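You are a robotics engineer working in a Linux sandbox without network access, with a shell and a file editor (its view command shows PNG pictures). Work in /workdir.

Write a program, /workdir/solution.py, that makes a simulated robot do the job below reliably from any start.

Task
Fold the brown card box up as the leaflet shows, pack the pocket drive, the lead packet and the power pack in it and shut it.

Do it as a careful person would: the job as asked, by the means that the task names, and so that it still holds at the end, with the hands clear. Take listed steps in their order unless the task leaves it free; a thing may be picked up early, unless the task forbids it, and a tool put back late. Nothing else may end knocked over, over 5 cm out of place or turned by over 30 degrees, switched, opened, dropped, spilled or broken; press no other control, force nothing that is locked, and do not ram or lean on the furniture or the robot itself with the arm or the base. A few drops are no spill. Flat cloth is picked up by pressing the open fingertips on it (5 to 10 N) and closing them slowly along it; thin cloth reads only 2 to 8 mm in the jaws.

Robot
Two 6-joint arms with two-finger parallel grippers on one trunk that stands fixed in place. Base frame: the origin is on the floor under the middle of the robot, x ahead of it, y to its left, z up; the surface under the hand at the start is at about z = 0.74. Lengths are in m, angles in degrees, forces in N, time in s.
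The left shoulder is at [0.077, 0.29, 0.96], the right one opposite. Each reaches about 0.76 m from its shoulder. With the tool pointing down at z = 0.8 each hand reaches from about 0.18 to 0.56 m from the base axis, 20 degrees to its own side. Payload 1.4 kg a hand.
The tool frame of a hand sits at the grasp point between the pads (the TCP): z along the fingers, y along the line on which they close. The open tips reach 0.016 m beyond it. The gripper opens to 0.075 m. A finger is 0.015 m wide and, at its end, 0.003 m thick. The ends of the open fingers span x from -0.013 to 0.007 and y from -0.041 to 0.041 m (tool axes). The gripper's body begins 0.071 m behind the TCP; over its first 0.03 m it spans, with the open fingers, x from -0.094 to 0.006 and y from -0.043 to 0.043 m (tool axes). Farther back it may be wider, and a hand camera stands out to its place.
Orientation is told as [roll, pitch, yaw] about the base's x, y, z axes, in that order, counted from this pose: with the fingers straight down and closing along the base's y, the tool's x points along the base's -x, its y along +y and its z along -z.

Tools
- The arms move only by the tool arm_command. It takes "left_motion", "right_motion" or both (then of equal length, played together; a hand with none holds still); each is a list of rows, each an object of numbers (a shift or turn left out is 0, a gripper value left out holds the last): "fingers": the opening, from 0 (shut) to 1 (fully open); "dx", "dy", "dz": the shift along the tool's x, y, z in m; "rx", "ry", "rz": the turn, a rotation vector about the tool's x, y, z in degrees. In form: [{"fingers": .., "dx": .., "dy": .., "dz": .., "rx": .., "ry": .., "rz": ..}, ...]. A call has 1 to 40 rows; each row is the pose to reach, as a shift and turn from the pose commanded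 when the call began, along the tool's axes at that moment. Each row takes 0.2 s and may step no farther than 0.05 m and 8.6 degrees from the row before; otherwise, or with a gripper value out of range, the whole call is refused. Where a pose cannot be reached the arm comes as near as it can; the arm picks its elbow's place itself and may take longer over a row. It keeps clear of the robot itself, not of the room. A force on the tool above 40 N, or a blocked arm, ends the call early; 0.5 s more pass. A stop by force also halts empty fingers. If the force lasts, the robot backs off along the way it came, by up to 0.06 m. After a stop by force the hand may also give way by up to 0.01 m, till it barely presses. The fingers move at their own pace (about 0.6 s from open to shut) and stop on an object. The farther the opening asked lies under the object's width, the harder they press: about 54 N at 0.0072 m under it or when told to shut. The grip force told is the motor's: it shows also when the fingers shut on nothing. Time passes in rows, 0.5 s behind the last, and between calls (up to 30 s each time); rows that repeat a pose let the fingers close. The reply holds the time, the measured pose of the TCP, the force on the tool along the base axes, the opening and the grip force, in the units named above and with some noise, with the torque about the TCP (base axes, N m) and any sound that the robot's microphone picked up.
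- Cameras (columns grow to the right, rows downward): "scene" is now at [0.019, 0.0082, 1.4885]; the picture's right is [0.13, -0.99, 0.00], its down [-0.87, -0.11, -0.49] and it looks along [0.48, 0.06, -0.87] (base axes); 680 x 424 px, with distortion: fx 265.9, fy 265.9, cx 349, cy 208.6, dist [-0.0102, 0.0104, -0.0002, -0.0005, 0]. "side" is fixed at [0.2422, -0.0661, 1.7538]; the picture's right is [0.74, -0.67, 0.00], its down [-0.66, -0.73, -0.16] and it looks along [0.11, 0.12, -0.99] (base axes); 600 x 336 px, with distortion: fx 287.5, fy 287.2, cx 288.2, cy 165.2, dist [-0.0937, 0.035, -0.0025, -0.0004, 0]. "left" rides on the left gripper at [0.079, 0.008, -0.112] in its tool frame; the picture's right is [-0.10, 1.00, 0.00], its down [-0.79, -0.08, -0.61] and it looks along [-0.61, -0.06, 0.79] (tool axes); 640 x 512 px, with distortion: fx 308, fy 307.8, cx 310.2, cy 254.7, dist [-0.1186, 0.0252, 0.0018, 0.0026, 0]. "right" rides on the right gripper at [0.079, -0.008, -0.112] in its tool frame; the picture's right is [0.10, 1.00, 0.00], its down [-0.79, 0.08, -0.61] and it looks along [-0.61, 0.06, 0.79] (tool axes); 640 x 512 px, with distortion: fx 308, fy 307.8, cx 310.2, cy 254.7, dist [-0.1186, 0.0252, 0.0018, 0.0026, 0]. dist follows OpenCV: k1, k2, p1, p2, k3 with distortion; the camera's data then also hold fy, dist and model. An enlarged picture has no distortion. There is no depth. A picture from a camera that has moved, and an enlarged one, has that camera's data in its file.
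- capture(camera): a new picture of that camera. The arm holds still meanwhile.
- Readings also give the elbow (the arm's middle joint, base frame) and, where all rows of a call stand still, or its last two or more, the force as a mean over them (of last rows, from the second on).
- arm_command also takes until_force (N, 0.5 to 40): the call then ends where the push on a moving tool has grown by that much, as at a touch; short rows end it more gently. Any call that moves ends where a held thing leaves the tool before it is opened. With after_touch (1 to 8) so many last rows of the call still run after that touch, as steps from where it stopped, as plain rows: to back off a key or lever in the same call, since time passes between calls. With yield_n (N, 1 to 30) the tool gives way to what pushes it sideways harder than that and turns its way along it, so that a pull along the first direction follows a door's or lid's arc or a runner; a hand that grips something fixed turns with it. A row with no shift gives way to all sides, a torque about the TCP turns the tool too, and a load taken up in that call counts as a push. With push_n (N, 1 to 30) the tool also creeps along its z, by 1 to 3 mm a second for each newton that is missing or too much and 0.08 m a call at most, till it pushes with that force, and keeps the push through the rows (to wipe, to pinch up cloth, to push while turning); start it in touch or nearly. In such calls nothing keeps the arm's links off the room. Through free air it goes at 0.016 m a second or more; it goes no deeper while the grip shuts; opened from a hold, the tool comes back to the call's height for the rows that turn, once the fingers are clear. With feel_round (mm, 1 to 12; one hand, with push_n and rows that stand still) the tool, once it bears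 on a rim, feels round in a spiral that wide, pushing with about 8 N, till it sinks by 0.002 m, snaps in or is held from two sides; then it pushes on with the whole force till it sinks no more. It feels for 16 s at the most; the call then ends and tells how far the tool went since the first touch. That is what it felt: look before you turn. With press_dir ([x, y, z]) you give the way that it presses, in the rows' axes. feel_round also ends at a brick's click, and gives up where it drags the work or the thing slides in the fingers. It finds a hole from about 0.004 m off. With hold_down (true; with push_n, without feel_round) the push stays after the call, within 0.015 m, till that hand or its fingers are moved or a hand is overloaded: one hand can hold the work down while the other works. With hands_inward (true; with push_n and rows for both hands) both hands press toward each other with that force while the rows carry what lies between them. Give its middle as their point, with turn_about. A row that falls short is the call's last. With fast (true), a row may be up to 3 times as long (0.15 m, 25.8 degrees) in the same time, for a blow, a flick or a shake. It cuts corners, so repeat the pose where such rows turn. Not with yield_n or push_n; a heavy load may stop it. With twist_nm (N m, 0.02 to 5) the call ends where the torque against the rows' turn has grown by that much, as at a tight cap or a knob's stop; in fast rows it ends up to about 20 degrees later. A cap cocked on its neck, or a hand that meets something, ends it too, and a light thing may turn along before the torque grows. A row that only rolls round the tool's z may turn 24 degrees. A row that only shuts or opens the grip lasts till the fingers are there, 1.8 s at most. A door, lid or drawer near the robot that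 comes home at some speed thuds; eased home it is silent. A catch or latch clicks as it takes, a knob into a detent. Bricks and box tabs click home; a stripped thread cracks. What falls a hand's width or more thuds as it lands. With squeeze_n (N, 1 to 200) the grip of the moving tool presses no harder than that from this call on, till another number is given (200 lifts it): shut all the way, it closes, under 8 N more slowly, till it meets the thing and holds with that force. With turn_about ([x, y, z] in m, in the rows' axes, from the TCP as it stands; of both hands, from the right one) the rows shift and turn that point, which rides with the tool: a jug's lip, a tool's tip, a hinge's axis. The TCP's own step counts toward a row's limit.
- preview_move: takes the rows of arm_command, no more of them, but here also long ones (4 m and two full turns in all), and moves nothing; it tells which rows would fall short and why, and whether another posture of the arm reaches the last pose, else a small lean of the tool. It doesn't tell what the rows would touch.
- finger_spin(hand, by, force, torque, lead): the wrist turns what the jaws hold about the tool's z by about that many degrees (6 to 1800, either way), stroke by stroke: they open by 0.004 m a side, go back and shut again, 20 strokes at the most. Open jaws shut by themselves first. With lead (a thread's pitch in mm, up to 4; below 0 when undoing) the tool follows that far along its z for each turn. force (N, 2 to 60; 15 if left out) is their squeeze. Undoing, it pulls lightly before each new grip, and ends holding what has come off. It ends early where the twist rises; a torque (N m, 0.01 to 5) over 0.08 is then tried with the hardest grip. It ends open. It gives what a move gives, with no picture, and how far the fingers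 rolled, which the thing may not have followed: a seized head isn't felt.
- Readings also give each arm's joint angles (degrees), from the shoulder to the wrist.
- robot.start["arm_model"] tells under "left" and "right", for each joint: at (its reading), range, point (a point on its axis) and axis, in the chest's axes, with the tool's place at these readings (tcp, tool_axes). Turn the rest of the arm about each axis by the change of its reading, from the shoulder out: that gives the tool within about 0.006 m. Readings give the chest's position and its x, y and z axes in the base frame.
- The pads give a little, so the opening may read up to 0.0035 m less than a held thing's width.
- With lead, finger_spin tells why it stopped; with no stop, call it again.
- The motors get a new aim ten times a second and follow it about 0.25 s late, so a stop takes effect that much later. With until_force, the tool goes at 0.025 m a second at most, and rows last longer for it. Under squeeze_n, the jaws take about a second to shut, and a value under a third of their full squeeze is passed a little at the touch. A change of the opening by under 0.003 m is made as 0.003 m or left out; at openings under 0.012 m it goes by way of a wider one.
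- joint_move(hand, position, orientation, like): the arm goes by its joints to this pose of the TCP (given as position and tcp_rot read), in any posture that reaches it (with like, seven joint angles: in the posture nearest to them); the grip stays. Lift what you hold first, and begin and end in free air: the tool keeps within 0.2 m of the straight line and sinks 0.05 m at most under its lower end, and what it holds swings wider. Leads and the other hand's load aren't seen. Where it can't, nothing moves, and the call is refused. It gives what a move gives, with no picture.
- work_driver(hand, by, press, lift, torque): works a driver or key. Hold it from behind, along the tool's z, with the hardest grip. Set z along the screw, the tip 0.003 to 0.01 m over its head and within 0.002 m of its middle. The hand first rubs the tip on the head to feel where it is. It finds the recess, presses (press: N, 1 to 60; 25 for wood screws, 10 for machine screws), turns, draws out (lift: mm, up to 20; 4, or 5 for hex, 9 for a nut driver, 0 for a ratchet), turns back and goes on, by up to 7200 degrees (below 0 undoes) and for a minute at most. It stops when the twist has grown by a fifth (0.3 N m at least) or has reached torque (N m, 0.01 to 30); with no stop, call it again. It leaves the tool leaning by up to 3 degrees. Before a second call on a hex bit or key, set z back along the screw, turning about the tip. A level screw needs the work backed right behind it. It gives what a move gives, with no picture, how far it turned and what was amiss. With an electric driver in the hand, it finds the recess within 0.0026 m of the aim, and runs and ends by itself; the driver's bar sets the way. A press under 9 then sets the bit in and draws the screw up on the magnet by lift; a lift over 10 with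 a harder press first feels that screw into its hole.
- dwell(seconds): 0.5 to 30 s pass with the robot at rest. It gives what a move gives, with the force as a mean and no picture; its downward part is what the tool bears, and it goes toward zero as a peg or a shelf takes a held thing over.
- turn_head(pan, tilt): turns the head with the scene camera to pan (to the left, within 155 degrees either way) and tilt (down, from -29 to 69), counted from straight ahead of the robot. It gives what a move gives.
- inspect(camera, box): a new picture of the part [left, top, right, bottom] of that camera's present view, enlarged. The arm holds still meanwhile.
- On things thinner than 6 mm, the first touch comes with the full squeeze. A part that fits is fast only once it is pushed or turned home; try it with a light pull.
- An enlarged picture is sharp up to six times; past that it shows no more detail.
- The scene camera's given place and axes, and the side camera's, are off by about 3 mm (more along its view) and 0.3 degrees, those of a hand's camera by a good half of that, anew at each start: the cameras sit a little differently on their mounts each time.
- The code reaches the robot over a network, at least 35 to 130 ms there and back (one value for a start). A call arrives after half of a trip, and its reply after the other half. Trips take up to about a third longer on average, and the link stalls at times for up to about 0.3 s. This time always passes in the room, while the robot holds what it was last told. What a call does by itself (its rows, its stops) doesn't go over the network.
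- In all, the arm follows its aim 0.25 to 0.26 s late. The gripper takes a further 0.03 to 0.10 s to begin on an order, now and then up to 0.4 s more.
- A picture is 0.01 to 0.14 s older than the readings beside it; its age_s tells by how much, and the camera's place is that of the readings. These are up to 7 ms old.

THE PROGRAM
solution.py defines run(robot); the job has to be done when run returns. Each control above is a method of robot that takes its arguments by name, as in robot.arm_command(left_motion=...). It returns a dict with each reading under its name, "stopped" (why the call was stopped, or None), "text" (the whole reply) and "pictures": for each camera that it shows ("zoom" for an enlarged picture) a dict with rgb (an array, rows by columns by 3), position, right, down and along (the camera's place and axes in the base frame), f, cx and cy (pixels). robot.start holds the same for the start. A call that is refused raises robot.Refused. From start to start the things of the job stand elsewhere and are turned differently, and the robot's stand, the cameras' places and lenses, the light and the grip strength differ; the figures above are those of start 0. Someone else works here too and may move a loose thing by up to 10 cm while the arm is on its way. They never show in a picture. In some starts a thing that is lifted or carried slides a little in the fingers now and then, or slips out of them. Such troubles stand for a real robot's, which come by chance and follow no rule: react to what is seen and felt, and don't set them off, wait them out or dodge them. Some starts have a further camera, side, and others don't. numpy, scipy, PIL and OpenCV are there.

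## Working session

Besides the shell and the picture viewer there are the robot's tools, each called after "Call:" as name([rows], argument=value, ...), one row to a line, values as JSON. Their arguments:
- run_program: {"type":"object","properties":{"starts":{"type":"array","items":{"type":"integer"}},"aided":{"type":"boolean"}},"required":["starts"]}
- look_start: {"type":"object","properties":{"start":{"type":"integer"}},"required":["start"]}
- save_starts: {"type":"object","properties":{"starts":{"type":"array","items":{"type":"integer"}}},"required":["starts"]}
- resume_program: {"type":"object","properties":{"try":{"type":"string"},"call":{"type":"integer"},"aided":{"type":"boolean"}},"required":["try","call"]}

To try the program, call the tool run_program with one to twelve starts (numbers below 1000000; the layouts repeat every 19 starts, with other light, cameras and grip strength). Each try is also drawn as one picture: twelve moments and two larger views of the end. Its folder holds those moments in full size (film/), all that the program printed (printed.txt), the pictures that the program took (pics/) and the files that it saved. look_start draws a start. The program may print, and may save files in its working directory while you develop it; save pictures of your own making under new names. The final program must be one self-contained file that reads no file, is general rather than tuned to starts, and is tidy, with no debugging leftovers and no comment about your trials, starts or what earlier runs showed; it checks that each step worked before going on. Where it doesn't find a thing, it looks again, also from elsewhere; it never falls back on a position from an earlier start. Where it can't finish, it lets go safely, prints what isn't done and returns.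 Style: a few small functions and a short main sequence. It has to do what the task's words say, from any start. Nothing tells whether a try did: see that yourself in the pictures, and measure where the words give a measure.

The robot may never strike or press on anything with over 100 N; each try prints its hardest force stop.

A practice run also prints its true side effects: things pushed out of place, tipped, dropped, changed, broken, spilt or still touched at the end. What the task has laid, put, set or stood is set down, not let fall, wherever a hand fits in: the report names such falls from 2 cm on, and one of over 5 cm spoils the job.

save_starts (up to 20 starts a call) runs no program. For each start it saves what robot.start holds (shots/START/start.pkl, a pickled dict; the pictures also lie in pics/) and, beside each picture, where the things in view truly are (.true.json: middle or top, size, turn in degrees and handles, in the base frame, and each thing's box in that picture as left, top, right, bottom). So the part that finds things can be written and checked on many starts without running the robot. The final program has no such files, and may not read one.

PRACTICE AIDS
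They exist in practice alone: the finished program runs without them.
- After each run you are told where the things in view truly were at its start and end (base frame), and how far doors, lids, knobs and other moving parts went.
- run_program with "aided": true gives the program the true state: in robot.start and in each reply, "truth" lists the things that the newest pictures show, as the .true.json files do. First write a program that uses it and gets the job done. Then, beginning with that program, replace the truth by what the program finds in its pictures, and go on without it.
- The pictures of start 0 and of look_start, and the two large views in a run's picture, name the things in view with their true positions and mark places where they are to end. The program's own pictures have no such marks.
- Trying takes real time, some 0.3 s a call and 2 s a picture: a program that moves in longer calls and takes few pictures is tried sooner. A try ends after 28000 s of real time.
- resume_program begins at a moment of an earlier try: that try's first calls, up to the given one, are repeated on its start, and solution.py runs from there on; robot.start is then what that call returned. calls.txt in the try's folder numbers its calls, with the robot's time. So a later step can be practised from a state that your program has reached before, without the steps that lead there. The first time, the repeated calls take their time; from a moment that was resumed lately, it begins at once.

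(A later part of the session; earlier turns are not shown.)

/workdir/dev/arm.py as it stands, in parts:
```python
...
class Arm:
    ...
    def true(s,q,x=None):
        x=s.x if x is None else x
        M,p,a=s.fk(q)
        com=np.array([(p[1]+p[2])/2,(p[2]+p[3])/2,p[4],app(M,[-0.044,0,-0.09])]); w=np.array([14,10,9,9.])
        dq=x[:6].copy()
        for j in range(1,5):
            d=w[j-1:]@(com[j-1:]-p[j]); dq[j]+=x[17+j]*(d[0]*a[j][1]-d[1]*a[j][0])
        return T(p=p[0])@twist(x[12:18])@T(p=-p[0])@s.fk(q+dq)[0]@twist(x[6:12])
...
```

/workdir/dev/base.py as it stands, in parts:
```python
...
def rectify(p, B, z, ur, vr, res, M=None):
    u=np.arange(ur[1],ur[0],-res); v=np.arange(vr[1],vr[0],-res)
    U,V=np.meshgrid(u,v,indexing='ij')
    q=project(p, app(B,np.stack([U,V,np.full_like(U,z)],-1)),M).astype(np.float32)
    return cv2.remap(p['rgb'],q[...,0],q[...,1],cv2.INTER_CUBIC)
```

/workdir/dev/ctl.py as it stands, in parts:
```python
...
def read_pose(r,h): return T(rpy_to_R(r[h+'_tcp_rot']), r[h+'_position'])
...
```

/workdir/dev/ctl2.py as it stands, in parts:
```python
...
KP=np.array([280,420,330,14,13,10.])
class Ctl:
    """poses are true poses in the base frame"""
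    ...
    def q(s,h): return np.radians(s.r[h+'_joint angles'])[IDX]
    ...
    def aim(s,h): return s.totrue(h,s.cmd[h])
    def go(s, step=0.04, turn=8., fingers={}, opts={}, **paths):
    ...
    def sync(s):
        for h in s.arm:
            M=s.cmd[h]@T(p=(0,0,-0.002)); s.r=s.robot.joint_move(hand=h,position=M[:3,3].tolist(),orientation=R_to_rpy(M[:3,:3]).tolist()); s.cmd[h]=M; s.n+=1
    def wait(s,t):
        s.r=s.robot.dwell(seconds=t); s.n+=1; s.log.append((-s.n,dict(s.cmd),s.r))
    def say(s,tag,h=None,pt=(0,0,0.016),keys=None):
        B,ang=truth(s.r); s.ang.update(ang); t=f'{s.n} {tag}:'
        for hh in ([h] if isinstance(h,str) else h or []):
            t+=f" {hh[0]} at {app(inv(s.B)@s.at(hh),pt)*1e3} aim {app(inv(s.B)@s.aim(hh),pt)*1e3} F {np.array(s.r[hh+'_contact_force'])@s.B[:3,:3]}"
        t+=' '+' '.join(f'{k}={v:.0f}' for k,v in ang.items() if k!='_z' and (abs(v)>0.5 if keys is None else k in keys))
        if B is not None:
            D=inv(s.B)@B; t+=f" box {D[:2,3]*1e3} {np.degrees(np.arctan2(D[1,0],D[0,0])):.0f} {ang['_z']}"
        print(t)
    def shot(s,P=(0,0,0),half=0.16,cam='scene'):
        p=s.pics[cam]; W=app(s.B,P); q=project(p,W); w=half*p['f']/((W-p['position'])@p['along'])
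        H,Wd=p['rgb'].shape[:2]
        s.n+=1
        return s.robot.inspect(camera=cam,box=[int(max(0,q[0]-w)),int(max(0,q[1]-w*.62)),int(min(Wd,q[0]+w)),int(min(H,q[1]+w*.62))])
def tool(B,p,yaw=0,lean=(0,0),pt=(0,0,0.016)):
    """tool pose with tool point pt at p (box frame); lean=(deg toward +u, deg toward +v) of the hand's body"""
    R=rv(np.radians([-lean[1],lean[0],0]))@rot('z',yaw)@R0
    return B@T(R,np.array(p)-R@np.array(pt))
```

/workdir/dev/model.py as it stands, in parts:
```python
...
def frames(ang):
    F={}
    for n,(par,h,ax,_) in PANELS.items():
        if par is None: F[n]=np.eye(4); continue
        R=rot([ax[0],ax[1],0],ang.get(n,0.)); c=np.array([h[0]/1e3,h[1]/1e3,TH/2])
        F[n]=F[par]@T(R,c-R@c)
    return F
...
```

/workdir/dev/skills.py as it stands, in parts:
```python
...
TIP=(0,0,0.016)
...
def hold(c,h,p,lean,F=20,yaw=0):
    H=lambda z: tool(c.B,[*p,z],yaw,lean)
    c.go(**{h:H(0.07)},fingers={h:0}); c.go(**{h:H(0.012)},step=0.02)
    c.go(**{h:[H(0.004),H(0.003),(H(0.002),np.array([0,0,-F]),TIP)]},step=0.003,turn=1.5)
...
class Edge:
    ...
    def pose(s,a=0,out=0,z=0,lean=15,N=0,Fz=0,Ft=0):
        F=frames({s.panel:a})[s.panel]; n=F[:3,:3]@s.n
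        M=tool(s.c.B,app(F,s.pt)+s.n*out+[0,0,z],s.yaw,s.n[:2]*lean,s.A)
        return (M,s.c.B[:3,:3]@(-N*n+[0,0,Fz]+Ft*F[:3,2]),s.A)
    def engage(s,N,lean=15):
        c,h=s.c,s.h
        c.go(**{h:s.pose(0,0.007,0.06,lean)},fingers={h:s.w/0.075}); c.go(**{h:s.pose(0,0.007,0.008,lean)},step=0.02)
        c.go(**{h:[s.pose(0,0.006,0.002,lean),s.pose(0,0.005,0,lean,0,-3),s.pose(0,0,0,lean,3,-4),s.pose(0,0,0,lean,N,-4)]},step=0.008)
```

```bash
cd /workdir/dev; cat ctl.py ctl2.py skills.py
```

```text
from base import *
def read_pose(r,h): return T(rpy_to_R(r[h+'_tcp_rot']), r[h+'_position'])
def pose(p, rpy): return T(rpy_to_R(rpy), p)
def between(A,B,s):
    w=Rot.from_matrix(A[:3,:3].T@B[:3,:3]).as_rotvec()
    return T(A[:3,:3]@Rot.from_rotvec(w*s).as_matrix(), A[:3,3]+(B[:3,3]-A[:3,3])*s)
def gap(A,B):
    return np.linalg.norm(A[:3,3]-B[:3,3]), np.degrees(Rot.from_matrix(A[:3,:3].T@B[:3,:3]).magnitude())
class Ctl:
    def __init__(s,robot):
        s.robot=robot; s.r=robot.start
        s.cmd={h:read_pose(s.r,h) for h in ('left','right')}
    def go(s, step=0.04, turn=8., fingers={}, opts={}, **paths):
        paths={h:(list(p) if isinstance(p,list) else [p]) for h,p in paths.items()}
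        n=len(next(iter(paths.values()))); rows={h:[] for h in paths}; cur=dict(s.cmd)
        for i in range(n):
            k=max(max(int(np.ceil(max(d/step,a/turn))),1) for d,a in (gap(cur[h],paths[h][i]) for h in paths))
            for h in paths:
                rows[h]+=[between(cur[h],paths[h][i],(j+1)/k) for j in range(k)]; cur[h]=paths[h][i]
        N=len(rows[h])
        for a in range(0,N,40):
            kw={}
            for h in paths:
                L=[]
                for M in rows[h][a:a+40]:
                    D=inv(s.cmd[h])@M; w=Rot.from_matrix(D[:3,:3]).as_rotvec(degrees=True)
                    d=dict(zip(('dx','dy','dz','rx','ry','rz'),map(float,[*D[:3,3],*w])))
                    if h in fingers: d['fingers']=float(fingers[h])
                    L.append(d)
                kw[h+'_motion']=L
            s.r=s.robot.arm_command(**kw,**opts)
            for h in paths:
                s.cmd[h]=rows[h][min(a+39,N-1)]
                if s.r['stopped'] or any(k.startswith(h+' hand') for k in s.r):
                    print('   !',h,s.r['stopped'],[v for k,v in s.r.items() if k.startswith(h+' hand')])
                    s.cmd[h]=read_pose(s.r,h)
            if s.r['stopped']: break
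        return s.r
    def jm(s,h,M):
        s.r=s.robot.joint_move(hand=h,position=M[:3,3].tolist(),orientation=R_to_rpy(M[:3,:3]).tolist()); s.cmd[h]=M; return s.r
from base import *
from arm import *
from ctl import read_pose,pose,between,gap
import model
from model import TH
np.set_printoptions(precision=1,suppress=True,linewidth=200)
NAMES={'left side':'ls','right side':'rs','left front ear':'lfe','right front ear':'rfe','left back ear':'lbe','right back ear':'rbe','front wall':'fw','wall top':'wt','inner wall':'iw','back wall':'bw','lid':'lid','left lid wing':'lw','right lid wing':'rw'}
def truth(r):
    B=None;ang={}
    for t in r.get('truth') or []:
        if t['name']=='brown card box': B=T(rot('z',t['yaw']+90),[*t['centre'][:2],0.74]); ang['_z']=(t['centre'][2],t['tilt'])
        elif 'now' in t: n=t['name'].replace('brown card box ',''); ang[NAMES.get(n,n)]=t['now']
    return B,ang
KP=np.array([280,420,330,14,13,10.])
class Ctl:
    """poses are true poses in the base frame"""
    def __init__(s,robot,cal=None,start=None,cmd=None):
        s.robot=robot; s.r=robot.start; st=start or robot.start
        s.arm={h:Arm(st['arm_model'][h]) for h in ('left','right')}
        for h in s.arm:
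            if cal: s.arm[h].x=cal[h]
        s.cmd=cmd or {h:read_pose(s.r,h) for h in s.arm}
        s.log=[]; s.B=truth(s.r)[0]; s.ang={}; s.n=0
    def q(s,h): return np.radians(s.r[h+'_joint angles'])[IDX]
    def totrue(s,h,M): a=s.arm[h]; return a.true(a.ik(M,s.q(h),true=False)[0])
    def at(s,h): return s.totrue(h,read_pose(s.r,h))
    def aim(s,h): return s.totrue(h,s.cmd[h])
    def go(s, step=0.04, turn=8., fingers={}, opts={}, **paths):
        paths={h:(list(p) if isinstance(p,list) else [p]) for h,p in paths.items()}
        for h in paths:
            a=s.arm[h]; q=s.q(h); L=[]
            for M in paths[h]:
                M,F,pt=M if isinstance(M,tuple) else (M,None,None)
                q,e=a.ik(M,q); A,p,ax=a.fk(q)
                L.append(A if F is None else a.fk(q+np.cross(ax,app(A,pt)-p)@F/KP)[0])
                if e>1e-3: print('   unreachable',h,round(e,4),np.degrees(q))
            paths[h]=L
        n=len(next(iter(paths.values()))); rows={h:[] for h in paths}; cur=dict(s.cmd)
        for i in range(n):
            k=max(max(int(np.ceil(max(d/step,a/turn))),1) for d,a in (gap(cur[h],paths[h][i]) for h in paths))
            for h in paths:
                rows[h]+=[between(cur[h],paths[h][i],(j+1)/k) for j in range(k)]; cur[h]=paths[h][i]
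        N=len(rows[h])
        for a in range(0,N,40):
            kw={}
            for h in paths:
                L=[]
                for M in rows[h][a:a+40]:
                    D=inv(s.cmd[h])@M; w=Rot.from_matrix(D[:3,:3]).as_rotvec(degrees=True)
                    d=dict(zip(('dx','dy','dz','rx','ry','rz'),map(float,[*D[:3,3],*w])))
                    if h in fingers: d['fingers']=float(fingers[h])
                    L.append(d)
                kw[h+'_motion']=L
            s.r=s.robot.arm_command(**kw,**opts); s.n+=1
            for h in paths:
                s.cmd[h]=rows[h][min(a+39,N-1)]
                if s.r['stopped'] or any(k.startswith(h+' hand') for k in s.r):
                    print('   !',h,s.r['stopped'],[v for k,v in s.r.items() if k.startswith(h+' hand')])
                    s.cmd[h]=read_pose(s.r,h)
            s.log.append((s.n,dict(s.cmd),s.r))
            if 'sound' in s.r['text'] or 'click' in s.r['text']: print('   SOUND',[l for l in s.r['text'].split('\n') if 'sound' in l or 'click' in l])
            if s.r['stopped']: break
        return s.r
    def sync(s):
        for h in s.arm:
            M=s.cmd[h]@T(p=(0,0,-0.002)); s.r=s.robot.joint_move(hand=h,position=M[:3,3].tolist(),orientation=R_to_rpy(M[:3,:3]).tolist()); s.cmd[h]=M; s.n+=1
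    def wait(s,t):
        s.r=s.robot.dwell(seconds=t); s.n+=1; s.log.append((-s.n,dict(s.cmd),s.r))
    def say(s,tag,h=None,pt=(0,0,0.016),keys=None):
        B,ang=truth(s.r); s.ang.update(ang); t=f'{s.n} {tag}:'
        for hh in ([h] if isinstance(h,str) else h or []):
            t+=f" {hh[0]} at {app(inv(s.B)@s.at(hh),pt)*1e3} aim {app(inv(s.B)@s.aim(hh),pt)*1e3} F {np.array(s.r[hh+'_contact_force'])@s.B[:3,:3]}"
        t+=' '+' '.join(f'{k}={v:.0f}' for k,v in ang.items() if k!='_z' and (abs(v)>0.5 if keys is None else k in keys))
        if B is not None:
            D=inv(s.B)@B; t+=f" box {D[:2,3]*1e3} {np.degrees(np.arctan2(D[1,0],D[0,0])):.0f} {ang['_z']}"
        print(t)
    def shot(s,P=(0,0,0),half=0.16,cam='scene'):
        p=s.pics[cam]; W=app(s.B,P); q=project(p,W); w=half*p['f']/((W-p['position'])@p['along'])
        H,Wd=p['rgb'].shape[:2]
        s.n+=1
        return s.robot.inspect(camera=cam,box=[int(max(0,q[0]-w)),int(max(0,q[1]-w*.62)),int(min(Wd,q[0]+w)),int(min(H,q[1]+w*.62))])
def tool(B,p,yaw=0,lean=(0,0),pt=(0,0,0.016)):
    """tool pose with tool point pt at p (box frame); lean=(deg toward +u, deg toward +v) of the hand's body"""
    R=rv(np.radians([-lean[1],lean[0],0]))@rot('z',yaw)@R0
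    return B@T(R,np.array(p)-R@np.array(pt))
from ctl2 import *
from model import frames,PANELS
TIP=(0,0,0.016)
def unit(a): a=np.asarray(a,float); return a/np.linalg.norm(a)
def hold(c,h,p,lean,F=20,yaw=0):
    H=lambda z: tool(c.B,[*p,z],yaw,lean)
    c.go(**{h:H(0.07)},fingers={h:0}); c.go(**{h:H(0.012)},step=0.02)
    c.go(**{h:[H(0.004),H(0.003),(H(0.002),np.array([0,0,-F]),TIP)]},step=0.003,turn=1.5)
def unhold(c,h,p,lean,yaw=0):
    H=lambda z: tool(c.B,[*p,z],yaw,lean)
    c.go(**{h:H(0.003)},step=0.008); c.go(**{h:H(0.09)})
class Edge:
    def __init__(s,c,h,panel,pt,n,yaw0=0,w=0.04):
        s.c,s.h,s.panel,s.pt,s.n,s.w=c,h,panel,np.array([*pt,0.]),unit([*n,0]),w
        y=np.degrees(np.arctan2(-s.n[0],s.n[1])); s.yaw=(y-yaw0+90)%180-90+yaw0
        sg=np.sign(np.array([-np.sin(np.radians(s.yaw)),np.cos(np.radians(s.yaw))])@s.n[:2]); s.A=(0.002,sg*(w/2+0.001),0.016)
    def pose(s,a=0,out=0,z=0,lean=15,N=0,Fz=0,Ft=0):
        F=frames({s.panel:a})[s.panel]; n=F[:3,:3]@s.n
        M=tool(s.c.B,app(F,s.pt)+s.n*out+[0,0,z],s.yaw,s.n[:2]*lean,s.A)
        return (M,s.c.B[:3,:3]@(-N*n+[0,0,Fz]+Ft*F[:3,2]),s.A)
    def engage(s,N,lean=15):
        c,h=s.c,s.h
        c.go(**{h:s.pose(0,0.007,0.06,lean)},fingers={h:s.w/0.075}); c.go(**{h:s.pose(0,0.007,0.008,lean)},step=0.02)
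        c.go(**{h:[s.pose(0,0.006,0.002,lean),s.pose(0,0.005,0,lean,0,-3),s.pose(0,0,0,lean,3,-4),s.pose(0,0,0,lean,N,-4)]},step=0.008)
```

View /workdir/start0/pics/000_scene.png

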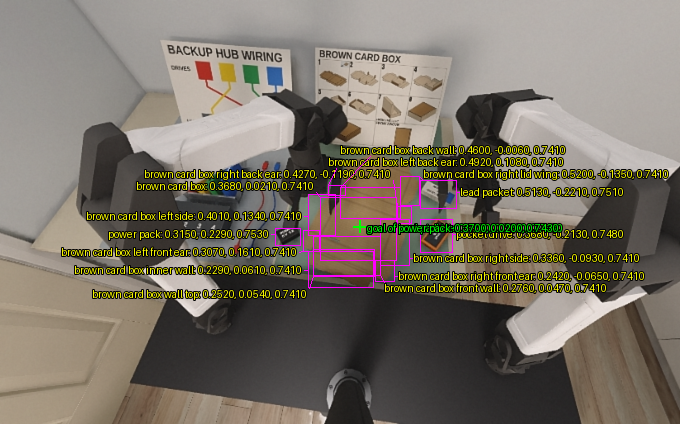

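```bash
cd /workdir; ls pics runs/002_start0 runs/002_start0/pics runs/013_start0; cat shots/0/pics/*scene*.true.json 2>/dev/null | head -c 5000; ls shots/0 shots/0/pics
```

```text
pics:

runs/002_start0:
calls.txt
film
film.png
pics
printed.txt
solution.py

runs/002_start0/pics:
000_left.json
000_left.png
000_right.json
000_right.png
000_scene.json
000_scene.png
000_side.json
000_side.png
002_scene.json
002_scene.png
003_zoom.json
003_zoom.png
004_zoom.json
004_zoom.png
005_zoom.json
005_zoom.png
006_zoom.json
006_zoom.png
007_zoom.json
007_zoom.png
008_zoom.json
008_zoom.png
009_zoom.json
009_zoom.png

runs/013_start0:
calls.txt
film
film.png
pics
printed.txt
solution.py
{"time_s": 0.0, "things": [{"name": "brown card box", "centre": [0.368, 0.021, 0.741], "size": [0.193, 0.148, 0.003], "yaw": -106.0, "tilt": 0, "foot_top_z": [0.74, 0.743], "box": [320, 197, 396, 260]}, {"name": "pocket drive", "centre": [0.368, -0.213, 0.748], "size": [0.098, 0.054, 0.017], "yaw": 147.0, "tilt": 0, "foot_top_z": [0.74, 0.757], "box": [420, 219, 452, 252]}, {"name": "brown card box inside", "top": [0.37, 0.02, 0.743], "size": [0.166, 0.111], "yaw": -106.0}, {"name": "lead packet", "centre": [0.513, -0.221, 0.751], "size": [0.1, 0.042, 0.022], "yaw": 63.0, "tilt": 0, "foot_top_z": [0.74, 0.762], "box": [420, 180, 456, 208]}, {"name": "power pack", "centre": [0.315, 0.229, 0.753], "size": [0.06, 0.042, 0.026], "yaw": -51.0, "tilt": 0, "foot_top_z": [0.74, 0.766], "box": [275, 228, 300, 245]}, {"name": "brown card box left front ear", "centre": [0.307, 0.161, 0.741], "handles": [[0.284, 0.159, 0.741]], "moves": "turns", "axis": [0.28, 0.96, 0.0], "pivot": [0.333, 0.155, 0.741], "now": -0.0, "shut_open": [90.0, 0.0], "box": [303, 230, 319, 251]}, {"name": "brown card box front wall", "centre":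 [0.276, 0.047, 0.741], "moves": "turns", "axis": [0.28, 0.96, 0.0], "pivot": [0.297, 0.041, 0.741], "now": -0.0, "shut_open": [90.0, 0.0], "box": [313, 236, 380, 275]}, {"name": "brown card box wall top", "centre": [0.252, 0.054, 0.741], "moves": "turns", "axis": [0.28, 0.96, 0.0], "pivot": [0.256, 0.053, 0.741], "now": -0.0, "shut_open": [90.0, 0.0], "box": [313, 249, 374, 276]}, {"name": "brown card box left side", "centre": [0.401, 0.134, 0.741], "moves": "turns", "axis": [0.96, -0.28, 0.0], "pivot": [0.395, 0.114, 0.741], "now": 0.0, "shut_open": [90.0, 0.0], "box": [308, 194, 335, 235]}, {"name": "brown card box inner wall", "centre": [0.229, 0.061, 0.741], "handles": [[0.216, 0.065, 0.741]], "moves": "turns", "axis": [0.28, 0.96, 0.0], "pivot": [0.249, 0.055, 0.741], "now": 0.0, "shut_open": [90.0, 0.0], "box": [308, 251, 373, 287]}, {"name": "brown card box right side", "centre": [0.336, -0.093, 0.741], "moves": "turns", "axis": [-0.96, 0.28, 0.0], "pivot": [0.342, -0.072, 0.741], "now": 0.0, "shut_open": [90.0, 0.0], "box": [380, 219, 409, 265]}, {"name": "brown card box right back ear", "centre": [0.427, -0.119, 0.741], "handles": [[0.446, -0.12, 0.741]], "moves": "turns", "axis": [-0.28, -0.96, 0.0], "pivot": [0.403, -0.113, 0.741], "now": 0.0, "shut_open": [90.0, 0.0], "box": [397, 206, 411, 223]}, {"name": "brown card box right front ear", "centre": [0.242, -0.065, 0.741], "handles": [[0.223, -0.056, 0.741]], "moves": "turns", "axis": [0.28, 0.96, 0.0], "pivot": [0.268, -0.074, 0.741], "now": -0.0, "shut_open": [90.0, 0.0], "box": [375, 260, 394, 281]}, {"name": "brown card box left back ear", "centre": [0.492, 0.108, 0.741], "handles": [[0.507, 0.095, 0.741]], "moves": "turns", "axis": [-0.28, -0.96, 0.0], "pivot": [0.469, 0.115, 0.741], "now": 0.0, "shut_open":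 [90.0, 0.0], "box": [328, 185, 345, 195]}, {"name": "brown card box right lid wing", "centre": [0.52, -0.135, 0.741], "handles": [[0.526, -0.148, 0.741]], "moves": "turns", "axis": [-0.96, 0.28, 0.0], "pivot": [0.522, -0.119, 0.741], "now": 0.0, "shut_open": [90.0, 0.0], "box": [400, 176, 419, 205]}, {"name": "brown card box back wall", "centre": [0.46, -0.006, 0.741], "moves": "turns", "axis": [-0.28, -0.96, 0.0], "pivot": [0.44, 0.0, 0.741], "now": -0.0, "shut_open": [90.0, 0.0], "box": [340, 187, 400, 218]}]}shots/0:
pics
start.pkl

shots/0/pics:
000_left.json
000_left.png
000_left.true.json
000_right.json
000_right.png
000_right.true.json
000_scene.json
000_scene.png
000_scene.true.json
000_side.json
000_side.png
000_side.true.json
```

```bash
cd /workdir; python3 -c "
import cv2,glob
for f in sorted(glob.glob('runs/002_start0/pics/*zoom.png')): print(f,cv2.imread(f).shape)
import json
for c in ['scene','side','left','right']:
    d=json.load(open(f'shots/0/pics/000_{c}.true.json'))
    print(c,[t['name'] for t in d['things']])
"
grep -h -o '"name": "brown card box[^"]*"' -r shots | sort | uniq -c
```

```text
runs/002_start0/pics/003_zoom.png (423, 680, 3)
runs/002_start0/pics/004_zoom.png (423, 680, 3)
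runs/002_start0/pics/005_zoom.png (423, 680, 3)
runs/002_start0/pics/006_zoom.png (423, 680, 3)
runs/002_start0/pics/007_zoom.png (423, 680, 3)
runs/002_start0/pics/008_zoom.png (423, 680, 3)
runs/002_start0/pics/009_zoom.png (332, 600, 3)
scene ['brown card box', 'pocket drive', 'brown card box inside', 'lead packet', 'power pack', 'brown card box left front ear', 'brown card box front wall', 'brown card box wall top', 'brown card box left side', 'brown card box inner wall', 'brown card box right side', 'brown card box right back ear', 'brown card box right front ear', 'brown card box left back ear', 'brown card box right lid wing', 'brown card box back wall']
side ['brown card box', 'pocket drive', 'brown card box inside', 'lead packet', 'power pack', 'brown card box left front ear', 'brown card box front wall', 'brown card box wall top', 'brown card box left side', 'brown card box inner wall', 'brown card box right side', 'brown card box right back ear', 'brown card box right front ear', 'brown card box left back ear', 'brown card box right lid wing', 'brown card box back wall']
left ['brown card box', 'pocket drive', 'brown card box inside', 'lead packet', 'power pack', 'brown card box left front ear', 'brown card box front wall', 'brown card box wall top', 'brown card box left side', 'brown card box inner wall', 'brown card box right side', 'brown card box right back ear', 'brown card box right front ear', 'brown card box left back ear', 'brown card box right lid wing', 'brown card box back wall']
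right ['brown card box', 'pocket drive', 'brown card box inside', 'lead packet', 'power pack', 'brown card box left front ear', 'brown card box front wall', 'brown card box wall top', 'brown card box left side', 'brown card box inner wall', 'brown card box right side', 'brown card box right back ear', 'brown card box right front ear', 'brown card box left back ear', 'brown card box right lid wing', 'brown card box back wall']
     64 "name": "brown card box back wall"
     76 "name": "brown card box front wall"
     60 "name": "brown card box inner wall"
     76 "name": "brown card box inside"
     56 "name": "brown card box left back ear"
     72 "name": "brown card box left front ear"
     28 "name": "brown card box left lid wing"
     72 "name": "brown card box left side"
     16 "name": "brown card box lid"
     64 "name": "brown card box right back ear"
     68 "name": "brown card box right front ear"
     32 "name": "brown card box right lid wing"
     76 "name": "brown card box right side"
     76 "name": "brown card box wall top"
     76 "name": "brown card box"
```

View /workdir/runs/002_start0/pics/003_zoom.png

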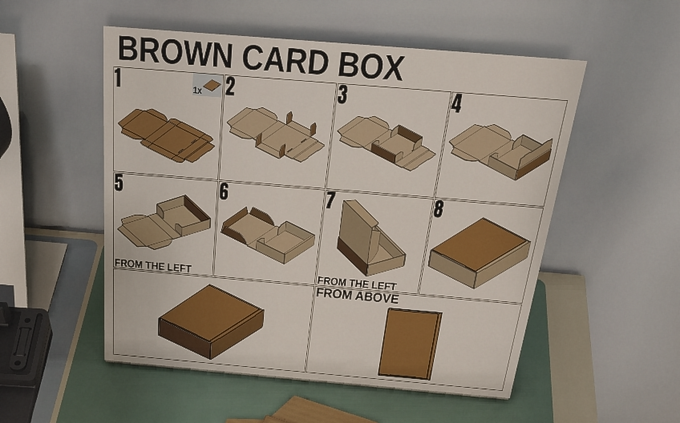

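```bash
cd /workdir; cat runs/013_start0/printed.txt; cat runs/010_start0/printed.txt | head -60; nproc; free -g; python3 -c "import mujoco" 
```

```text
9 e: r at [ 110.5 -130.8    0.8] aim [ 102.7 -113.6    1.3] F [ 6.9 -2.1  2.5]  box [0. 0.] 0 (0.741, 0)
10 up: r at [  93.4 -127.    40. ] aim [  78.5 -112.4   41.7] F [ 7.7 -3.2  3.1] rbe=49 rs=6 box [0. 0.] 0 (0.741, 0)
11 rel: rbe=20 rs=1 box [0. 0.] 0 (0.741, 0)
12 5s: rbe=20 rs=1 box [0. 0.] 0 (0.741, 0)
16 push 80 0: r at [  77.3 -118.9   40.8] aim [  73.4 -117.6   42.9] F [ 3.3  1.3 -1. ] rbe=84 box [0. 0.] 0 (0.741, 0)
17    rel: rbe=45 rs=0 box [0. 0.] 0 (0.741, 0)
18    8s: rbe=45 box [0. 0.] 0 (0.741, 0)
19 push 80 0: r at [  76.5 -118.3   41.5] aim [  73.4 -117.7   42.9] F [ 3.9  2.  -1.9] rbe=85 box [0. 0.] 0 (0.741, 0)
20    rel: rbe=46 rs=0 box [0. 0.] 0 (0.741, 0)
21    8s: rbe=46 box [0. 0.] 0 (0.741, 0)
22 push 80 10: r at [  76.1 -118.4   41. ] aim [  73.4 -117.7   42.9] F [ 3.2  1.4 -1.2] rbe=86 box [0. 0.] 0 (0.741, 0)
24    rel: rbe=50 rs=0 box [0. 0.] 0 (0.741, 0)
25    8s: rbe=50 box [0. 0.] 0 (0.741, 0)
26 push 100 0: r at [  63.1 -118.6   41.7] aim [  59.5 -117.7   42.9] F [ 3.4  1.4 -0.1] rbe=105 box [0. 0.] 0 (0.741, 0)
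27    rel: rbe=55 rs=0 box [0. 0.] 0 (0.741, 0)
28    8s: rbe=54 box [0. 0.] 0 (0.741, 0)
29 push 120 0: r at [  49.1 -117.6   35.8] aim [  46.3 -117.6   38.2] F [ 1.9  0.6 -0.7] rbe=127 box [0. 0.] 0 (0.741, 0)
30    rel: rbe=65 rs=0 box [0. 0.] 0 (0.741, 0)
31    8s: rbe=65 box [0. 0.] 0 (0.741, 0)
32 push 120 10: r at [  47.4 -117.5   37.3] aim [  46.3 -117.6   38.2] F [ 4.5  4.7 -1.3] rbe=128 box [1.  0.3] 0 (0.741, 0)
34    rel: rbe=76 rs=0 box [1.  0.3] 0 (0.741, 0)
35    8s: rbe=76 box [1.  0.3] 0 (0.741, 0)
36 push 140 0: r at [  37.1 -118.    28.3] aim [  35.4 -117.6   29.3] F [2.4 1.1 0.4] rbe=146 box [1.  0.3] 0 (0.741, 0)
37    rel: rbe=81 rs=0 box [1.  0.3] 0 (0.741, 0)
38    8s: rbe=81 box [1.  0.3] 0 (0.741, 0)
39 push 160 0: r at [  27.9 -117.8   17.1] aim [  28.1 -117.6   17.2] F [0.4 0.1 1. ] rbe=165 box [1.  0.3] 0 (0.741, 0)
40    rel: rbe=88 rs=0 box [1.  0.3] 0 (0.741, 0)
41    8s: rbe=88 box [1.  0.3] 0 (0.741, 0)
42    30s: rbe=88 box [1.  0.3] 0 (0.741, 0)
6 r: r at [-4.  -3.5  0.2] aim [ -5.3 -42.  -25.6] F [ 0.  -0.1 17. ]  box [0. 0.] 0 (0.741, 0)
9 up: l at [  2.2 135.7   6. ] aim [ -1.2 105.9  11.9] F [ 3.   7.8 -2.4] ls=8 box [ 0.6 -1.9] 0 (0.741, 0)
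10 up: l at [  2.6 134.6  11. ] aim [  0.2 105.8  17.7] F [ 0.   9.  -3.6] ls=14 box [ 0.6 -1.9] 0 (0.741, 0)
11 up: l at [  1.1 108.2  21.2] aim [  1.6 105.4  23.1] F [ 0.8  0.  -1.7]  box [ 0.6 -1.9] 0 (0.741, 0)
12 up: l at [  2.4 105.1  27.2] aim [  2.9 104.7  27.7] F [ 2.3  0.9 -0.6]  box [ 0.6 -1.9] 0 (0.741, 0)
13      rel:  box [ 0.6 -1.9] 0 (0.741, 0)
14      8s:  box [ 0.6 -1.9] 0 (0.741, 0)
16 under: l at [ -0.4 138.9   0.8] aim [  0.  133.7   1.3] F [3.1 4.4 2.1]  box [ 0.6 -1.9] 0 (0.741, 0)
17 push 60 0: l at [ -1.3 109.   35.7] aim [ -1.3 108.1  35.8] F [-1.   0.6  0.4]  box [ 0.6 -1.9] 0 (0.741, 0)
18    rel: ls=-0 box [ 0.6 -1.9] 0 (0.741, 0)
19    8s: ls=0 box [ 0.6 -1.9] 0 (0.741, 0)
20 push 90 0: l at [-0.7 92.5 40. ] aim [-0.3 91.5 39.3] F [ 5.   1.  -1.3]  box [ 0.6 -1.9] 0 (0.741, 0)
21    rel: ls=0 box [ 0.6 -1.9] 0 (0.741, 0)
22    8s: ls=0 box [ 0.6 -1.9] 0 (0.741, 0)
23 push 90 0: l at [-0.9 92.1 39.3] aim [-0.3 91.5 39.3] F [-2.3 -0.4  0.4]  box [ 0.6 -1.9] 0 (0.741, 0)
24    rel: ls=0 box [ 0.6 -1.9] 0 (0.741, 0)
25    8s: ls=0 box [ 0.6 -1.9] 0 (0.741, 0)
27 push 90 10: l at [-0.9 91.7 38.5] aim [-0.3 91.5 39.3] F [1.2 0.4 0.2]  box [ 0.6 -1.9] 0 (0.741, 0)
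28    rel: ls=0 box [ 0.6 -1.9] 0 (0.741, 0)
29    8s: ls=0 box [ 0.6 -1.9] 0 (0.741, 0)
30 push 110 0: l at [-0.4 82.9 35.4] aim [ 0.3 80.9 35.9] F [ 1.9  0.2 -1. ]  box [ 0.6 -1.9] 0 (0.741, 0)
31    rel: ls=0 box [ 0.6 -1.9] 0 (0.741, 0)
32    8s: ls=0 box [ 0.6 -1.9] 0 (0.741, 0)
33 push 130 0: l at [-0.7 73.4 28.3] aim [ 0.9 72.1 28.4] F [1.  1.1 0.7]  box [ 0.6 -1.9] 0 (0.741, 0)
34    rel: ls=0 box [ 0.6 -1.9] 0 (0.741, 0)
35    8s: ls=0 box [ 0.6 -1.9] 0 (0.741, 0)
37 push 130 10: l at [ 1.5 72.1 28.4] aim [ 0.9 72.1 28.4] F [-1.  -0.1  1.3]  box [ 0.6 -1.9] 0 (0.741, 0)
38    rel: ls=0 box [ 0.6 -1.9] 0 (0.741, 0)
39    8s: ls=0 box [ 0.6 -1.9] 0 (0.741, 0)
40 push 150 0: l at [ 0.6 65.8 17.2] aim [ 1.3 66.3 17.6] F [-3.5  0.6  0.7]  box [ 0.6 -1.9] 0 (0.741, 0)
41    rel: ls=0 box [ 0.6 -1.9] 0 (0.741, 0)
42    8s: ls=0 box [ 0.6 -1.9] 0 (0.741, 0)
43    30s: ls=0 box [ 0.6 -1.9] 0 (0.741, 0)
2
               total        used        free      shared  buff/cache   available
Mem:               3           0           3           0           0           3
Swap:              0           0           0
```

```bash
cd /workdir; python3 -c "import mujoco; print(mujoco.__version__)" 2>&1 | tail -1
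cat >> dev/skills.py <<'EOF'
def qof(c,h,M,true=True): return c.arm[h].ik(M,c.q(h),true=true)[0]
def load(c,h):
    """joint offsets between command and reading"""
    return qof(c,h,c.cmd[h],False)-qof(c,h,read_pose(c.r,h),False)
def force(c,h,pt=TIP):
    a=c.arm[h]; A,p,ax=a.fk(c.q(h)); J=np.cross(ax,app(A,pt)-p); w=1/np.array([1.5,1.5,1.5,.15,.15,.1])
    return np.linalg.lstsq(J*w[:,None],KP*load(c,h)*w,rcond=None)[0]@c.B[:3,:3]
def servo(c,h,M,gain=1.,step=0.01,**kw):
    a=c.arm[h]; q=qof(c,h,M)+gain*load(c,h)
    return c.go(**{h:a.true(q)},step=step,**kw)
EOF
cat > solution.py <<'EOF'
import sys; sys.path.insert(0,'/workdir/dev')
from skills import *
def run(robot):
    c=Ctl(robot,pickle.load(open('/workdir/dev/cal0.pkl','rb'))); B=c.B; c.pics=robot.start['pictures']
    c.sync(); c.shot()
    hold(c,'left',(-0.02,0.02),(0,30),22)
    e=Edge(c,'right','rbe',(0.111,-0.1328),(0.46,-0.89)); e.engage(7)
    c.go(right=[e.pose(a,N=7,Ft=1.5*min(1,a/30)) for a in (8,16,25,35,45,55,65,75)],step=0.006)
    c.go(right=e.pose(75,0.025,0),step=0.03); c.say('rel')
    if c.ang['rbe']<12: return
    def E(a,r,dz=0):
        a=np.radians(a); return tool(B,[0.0706+r*np.cos(a)+0.0013*np.sin(a),-0.119,0.0013+r*np.sin(a)+dz],75,(20,-10),(0,-0.003,0.016))
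    c.go(right=E(3,0.07,0.07),fingers={'right':0}); c.go(right=[E(6,0.07),E(6,0.042)],step=0.01)
    c.shot((0.08,-0.11,0.02),0.12)
    c.go(right=[E(a,0.04) for a in range(20,161,10)],step=0.01); c.say('ear')
    c.go(right=[E(a,0.04) for a in range(160,59,-10)],step=0.01); c.say('ear rel')
    def G(s,dz=0):
        F=frames({'rs':s,'rbe':90})['rbe']
        return tool(B,app(F,[0.0706+0.03,-0.122,0.0013])+[0,0,dz],90,(0,-10),(0,0,0.008))
    c.go(right=E(60,0.04,0.05)); c.go(right=G(0,0.06),fingers={'right':0.5}); c.go(right=G(0),step=0.01)
    c.go(right=[G(0)]*5,fingers={'right':0},opts=dict(squeeze_n=12)); c.say('grip','right')
    c.shot((0.05,-0.11,0.02),0.12)
    for s in (10,20,30,40,50,60,70,80,88,88):
        servo(c,'right',G(s)); c.say(f's {s} {force(c,"right")}',keys=['rs','rbe'])
    c.go(right=[c.aim('right')]*3,fingers={'right':0.5}); c.go(right=G(88,0.06)); c.say('rel')
    def S(a,r=0.034,dz=0):
        F=frames({'rs':a})['rs']
        return tool(B,app(F,[0,-0.0967-r,0])+[0,0,dz],0,(0,-25),(0,0.003,0.016))
    c.go(right=S(5,0.06,0.07),fingers={'right':0}); c.go(right=[S(8,0.06),S(12,0.036)],step=0.01)
    c.shot((0.0,-0.1,0.02),0.12)
    for t in (0,10,30,90,300):
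        c.go(right=[S(a) for a in range(20,71,10)],step=0.01)
        for a in (80,88,88): servo(c,'right',S(a))
        c.say(f'push {t} {force(c,"right")}',keys=['rs','rbe'])
        for _ in range(int(np.ceil(t/30))): c.wait(min(t,30))
        c.say(f'   held {force(c,"right")}',keys=['rs','rbe'])
        c.go(right=[S(a) for a in range(80,19,-10)],step=0.006); c.wait(3); c.say('   rel',keys=['rs','rbe'])
EOF
```

```text
3.10.0
```

Call:
run_program(starts=[0], aided=true)

```text
start 0: the program ran to its end; ended at 550 s after 81 calls; force stops 0; side effects: kit box is still touched; picture: runs/014_start0/film.png
truly, at the start (base frame, m): brown card box middle [0.368, 0.021, 0.741], turned -106.0 degrees; pocket drive middle [0.368, -0.213, 0.748], turned 147.0 degrees; brown card box inside top [0.37, 0.02, 0.743], turned -106.0 degrees; lead packet middle [0.513, -0.221, 0.751], turned 63.0 degrees; power pack middle [0.315, 0.229, 0.753], turned -51.0 degrees; brown card box left front ear middle [0.307, 0.161, 0.741], turned to -0.0 degrees (shut 90.0, open 0.0); brown card box front wall middle [0.276, 0.047, 0.741], turned to -0.0 degrees (shut 90.0, open 0.0); brown card box wall top middle [0.252, 0.054, 0.741], turned to -0.0 degrees (shut 90.0, open 0.0); brown card box left side middle [0.401, 0.134, 0.741], turned to 0.0 degrees (shut 90.0, open 0.0); brown card box inner wall middle [0.229, 0.061, 0.741], turned to 0.0 degrees (shut 90.0, open 0.0); brown card box right side middle [0.336, -0.093, 0.741], turned to 0.0 degrees (shut 90.0, open 0.0); brown card box right back ear middle [0.427, -0.119, 0.741], turned to 0.0 degrees (shut 90.0, open 0.0); brown card box right front ear middle [0.242, -0.065, 0.741], turned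 to -0.0 degrees (shut 90.0, open 0.0); brown card box left back ear middle [0.492, 0.108, 0.741], turned to 0.0 degrees (shut 90.0, open 0.0); brown card box right lid wing middle [0.52, -0.135, 0.741], turned to 0.0 degrees (shut 90.0, open 0.0); brown card box back wall middle [0.46, -0.006, 0.741], turned to -0.0 degrees (shut 90.0, open 0.0)
truly, at the end (base frame, m): brown card box middle [0.371, 0.027, 0.741], turned -105.0 degrees; pocket drive middle [0.368, -0.213, 0.748], turned 147.0 degrees; brown card box inside top [0.373, 0.026, 0.743], turned -105.0 degrees; lead packet middle [0.513, -0.221, 0.751], turned 63.0 degrees; power pack middle [0.315, 0.229, 0.753], turned -51.0 degrees; brown card box right side middle [0.342, -0.082, 0.756], turned to 43.2 degrees (shut 90.0, open 0.0); brown card box front wall middle [0.279, 0.051, 0.742], turned to 0.8 degrees (shut 90.0, open 0.0); brown card box right back ear middle [0.418, -0.084, 0.774], turned to 83.7 degrees (shut 90.0, open 0.0); brown card box left side middle [0.402, 0.141, 0.742], turned to 1.2 degrees (shut 90.0, open 0.0); brown card box right front ear middle [0.248, -0.056, 0.756], turned to -0.0 degrees (shut 90.0, open 0.0); brown card box wall top middle [0.255, 0.058, 0.742], turned to -0.0 degrees (shut 90.0, open 0.0); brown card box left front ear middle [0.307, 0.166, 0.742], turned to 0.6 degrees (shut 90.0, open 0.0); brown card box back wall middle [0.464, 0.002, 0.741], turned to 0.0 degrees (shut 90.0, open 0.0); brown card box inner wall middle [0.231, 0.064, 0.742], turned to -0.0 degrees (shut 90.0, open 0.0); brown card box left back ear middle [0.494, 0.116, 0.742], turned to -0.0 degrees (shut 90.0, open 0.0); brown card box right lid wing middle [0.526, -0.126,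 0.742], turned to -0.0 degrees (shut 90.0, open 0.0)
truly, parts that move: brown card box left front ear turns from 90 (shut) to 0 (open) degrees: -0 at the start, -0 to 0.7 on the way, 0.6 at the end; brown card box front wall turns from 90 (shut) to 0 (open) degrees: -0 at the start, -0 to 0.9 on the way, 0.8 at the end; brown card box wall top turns from 90 (shut) to 0 (open) degrees: -0 at the start, -0 to -0 on the way, -0 at the end; brown card box left side turns from 90 (shut) to 0 (open) degrees: 0 at the start, 0 to 2.1 on the way, 1.2 at the end; brown card box inner wall turns from 90 (shut) to 0 (open) degrees: 0 at the start, 0 to 0 on the way, -0 at the end; brown card box right side turns from 90 (shut) to 0 (open) degrees: 0 at the start, 0 to 77.3 on the way, 43.2 at the end; brown card box right back ear turns from 90 (shut) to 0 (open) degrees: 0 at the start, 0 to 162.4 on the way, 83.7 at the end; brown card box right front ear turns from 90 (shut) to 0 (open) degrees: -0 at the start, -0 to -0 on the way, -0 at the end
11 rel: rbe=20 rs=1 box [0. 0.] 0 (0.741, 0)
15 ear: rbe=162 box [0. 0.] 0 (0.741, 0)
16 ear rel: rbe=84 box [0. 0.] 0 (0.741, 0)
20 grip: r at [  71.3 -120.3   22.7] aim [  70.6 -120.6   23.4] F [ 1.7  1.5 -0.8] rbe=91 box [0. 0.] 0 (0.741, 0)
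22 s 10 [-1.7  0.4 11. ]: rbe=90 rs=1 box [0. 0.] 0 (0.742, 0)
23 s 20 [-2.7  2.5 13.6]: rbe=90 rs=2 box [0. 0.] 0 (0.743, 1)
24 s 30 [-3.3  5.5  8. ]: rbe=90 rs=1 box [1.  0.3] 0 (0.746, 2)
25 s 40 [-4.1  7.   6.7]: rbe=91 rs=15 box [0.8 4.4] 1 (0.743, 1)
26 s 50 [-4.7  8.2  5.9]: rbe=91 rs=23 box [0.5 5.4] 1 (0.742, 0)
27 s 60 [-5.   9.3  0.5]: rbe=91 rs=32 box [0.5 5.4] 1 (0.741, 0)
28 s 70 [-4.9  9.7 -4.4]: rbe=90 rs=44 box [0.5 5.4] 1 (0.741, 0)
29 s 80 [-4.8  7.7 -3.3]: rbe=90 rs=62 box [0.5 5.4] 1 (0.741, 0)
30 s 88 [-4.2  6.4 -6.7]: rbe=90 rs=65 box [0.5 5.4] 1 (0.741, 0)
31 s 88 [-4.1  4.9 -7.2]: rbe=90 rs=68 box [0.5 5.4] 1 (0.741, 0)
33 rel: rbe=84 fw=1 ls=1 rs=32 lfe=1 box [0.5 5.4] 1 (0.741, 0)
40 push 0 [0.8 3.3 1.1]: rs=77 rbe=84 box [0.5 5.4] 1 (0.741, 0)
40    held [0.8 3.3 1.1]: rs=77 rbe=84 box [0.5 5.4] 1 (0.741, 0)
42    rel: rs=38 rbe=84 box [0.5 5.4] 1 (0.741, 0)
46 push 10 [ 0.2  3.9 -1.1]: rs=76 rbe=84 box [0.5 5.4] 1 (0.741, 0)
47    held [ 0.2  3.9 -1.1]: rs=76 rbe=84 box [1.5 5.6] 1 (0.741, 0)
49    rel: rs=43 rbe=84 box [1.5 5.6] 1 (0.741, 0)
53 push 30 [-0.9  7.3 -8.2]: rs=75 rbe=84 box [1.5 5.6] 1 (0.741, 0)
54    held [-0.6  6.4 -6.6]: rs=75 rbe=84 box [1.5 5.6] 1 (0.741, 0)
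56    rel: rs=43 rbe=84 box [1.5 5.6] 1 (0.741, 0)
60 push 90 [-0.6  4.8 -3.7]: rs=76 rbe=84 box [1.5 5.6] 1 (0.741, 0)
63    held [-0.4  4.2 -2.5]: rs=76 rbe=84 box [1.5 5.6] 1 (0.741, 0)
65    rel: rs=43 rbe=84 box [1.5 5.6] 1 (0.741, 0)
69 push 300 [-1.2  6.5 -5.8]: rs=75 rbe=84 box [1.5 5.6] 1 (0.741, 0)
79    held [-0.7  4.8 -3. ]: rs=76 rbe=84 box [1.2 6.6] 1 (0.741, 0)
81    rel: rs=43 rbe=84 box [1.2 6.6] 1 (0.741, 0)
```

```bash
cd /workdir
cat > /tmp/lay.py <<'EOF'
import sys; sys.path.insert(0,'/workdir/dev')
from base import *
import json,glob
ims=[]
for s in range(19):
    st=pickle.load(open(f'/workdir/shots/{s}/start.pkl','rb'))
    p=st['pictures']['side'] if 'side' in st['pictures'] else st['pictures']['scene']
    im=rectify(p,np.eye(4),0.74,(0.0,0.95),(-0.55,0.55),0.003)
    im=np.ascontiguousarray(im)
    for x in (0.1,0.2,0.3,0.4,0.5,0.6,0.7): cv2.line(im,(0,int((0.95-x)/0.003)),(12,int((0.95-x)/0.003)),(255,0,0),1)
    cv2.putText(im,str(s),(15,20),0,0.6,(255,0,0),2)
    ims.append(im)
ims.append(np.zeros_like(ims[0]))
G=np.vstack([np.hstack(ims[i:i+5]) for i in range(0,20,5)])
cv2.imwrite('/tmp/lay.png',G[:,:,::-1]); print(G.shape)
EOF
python3 /tmp/lay.py
```

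```text
(1268, 1835, 3)
```

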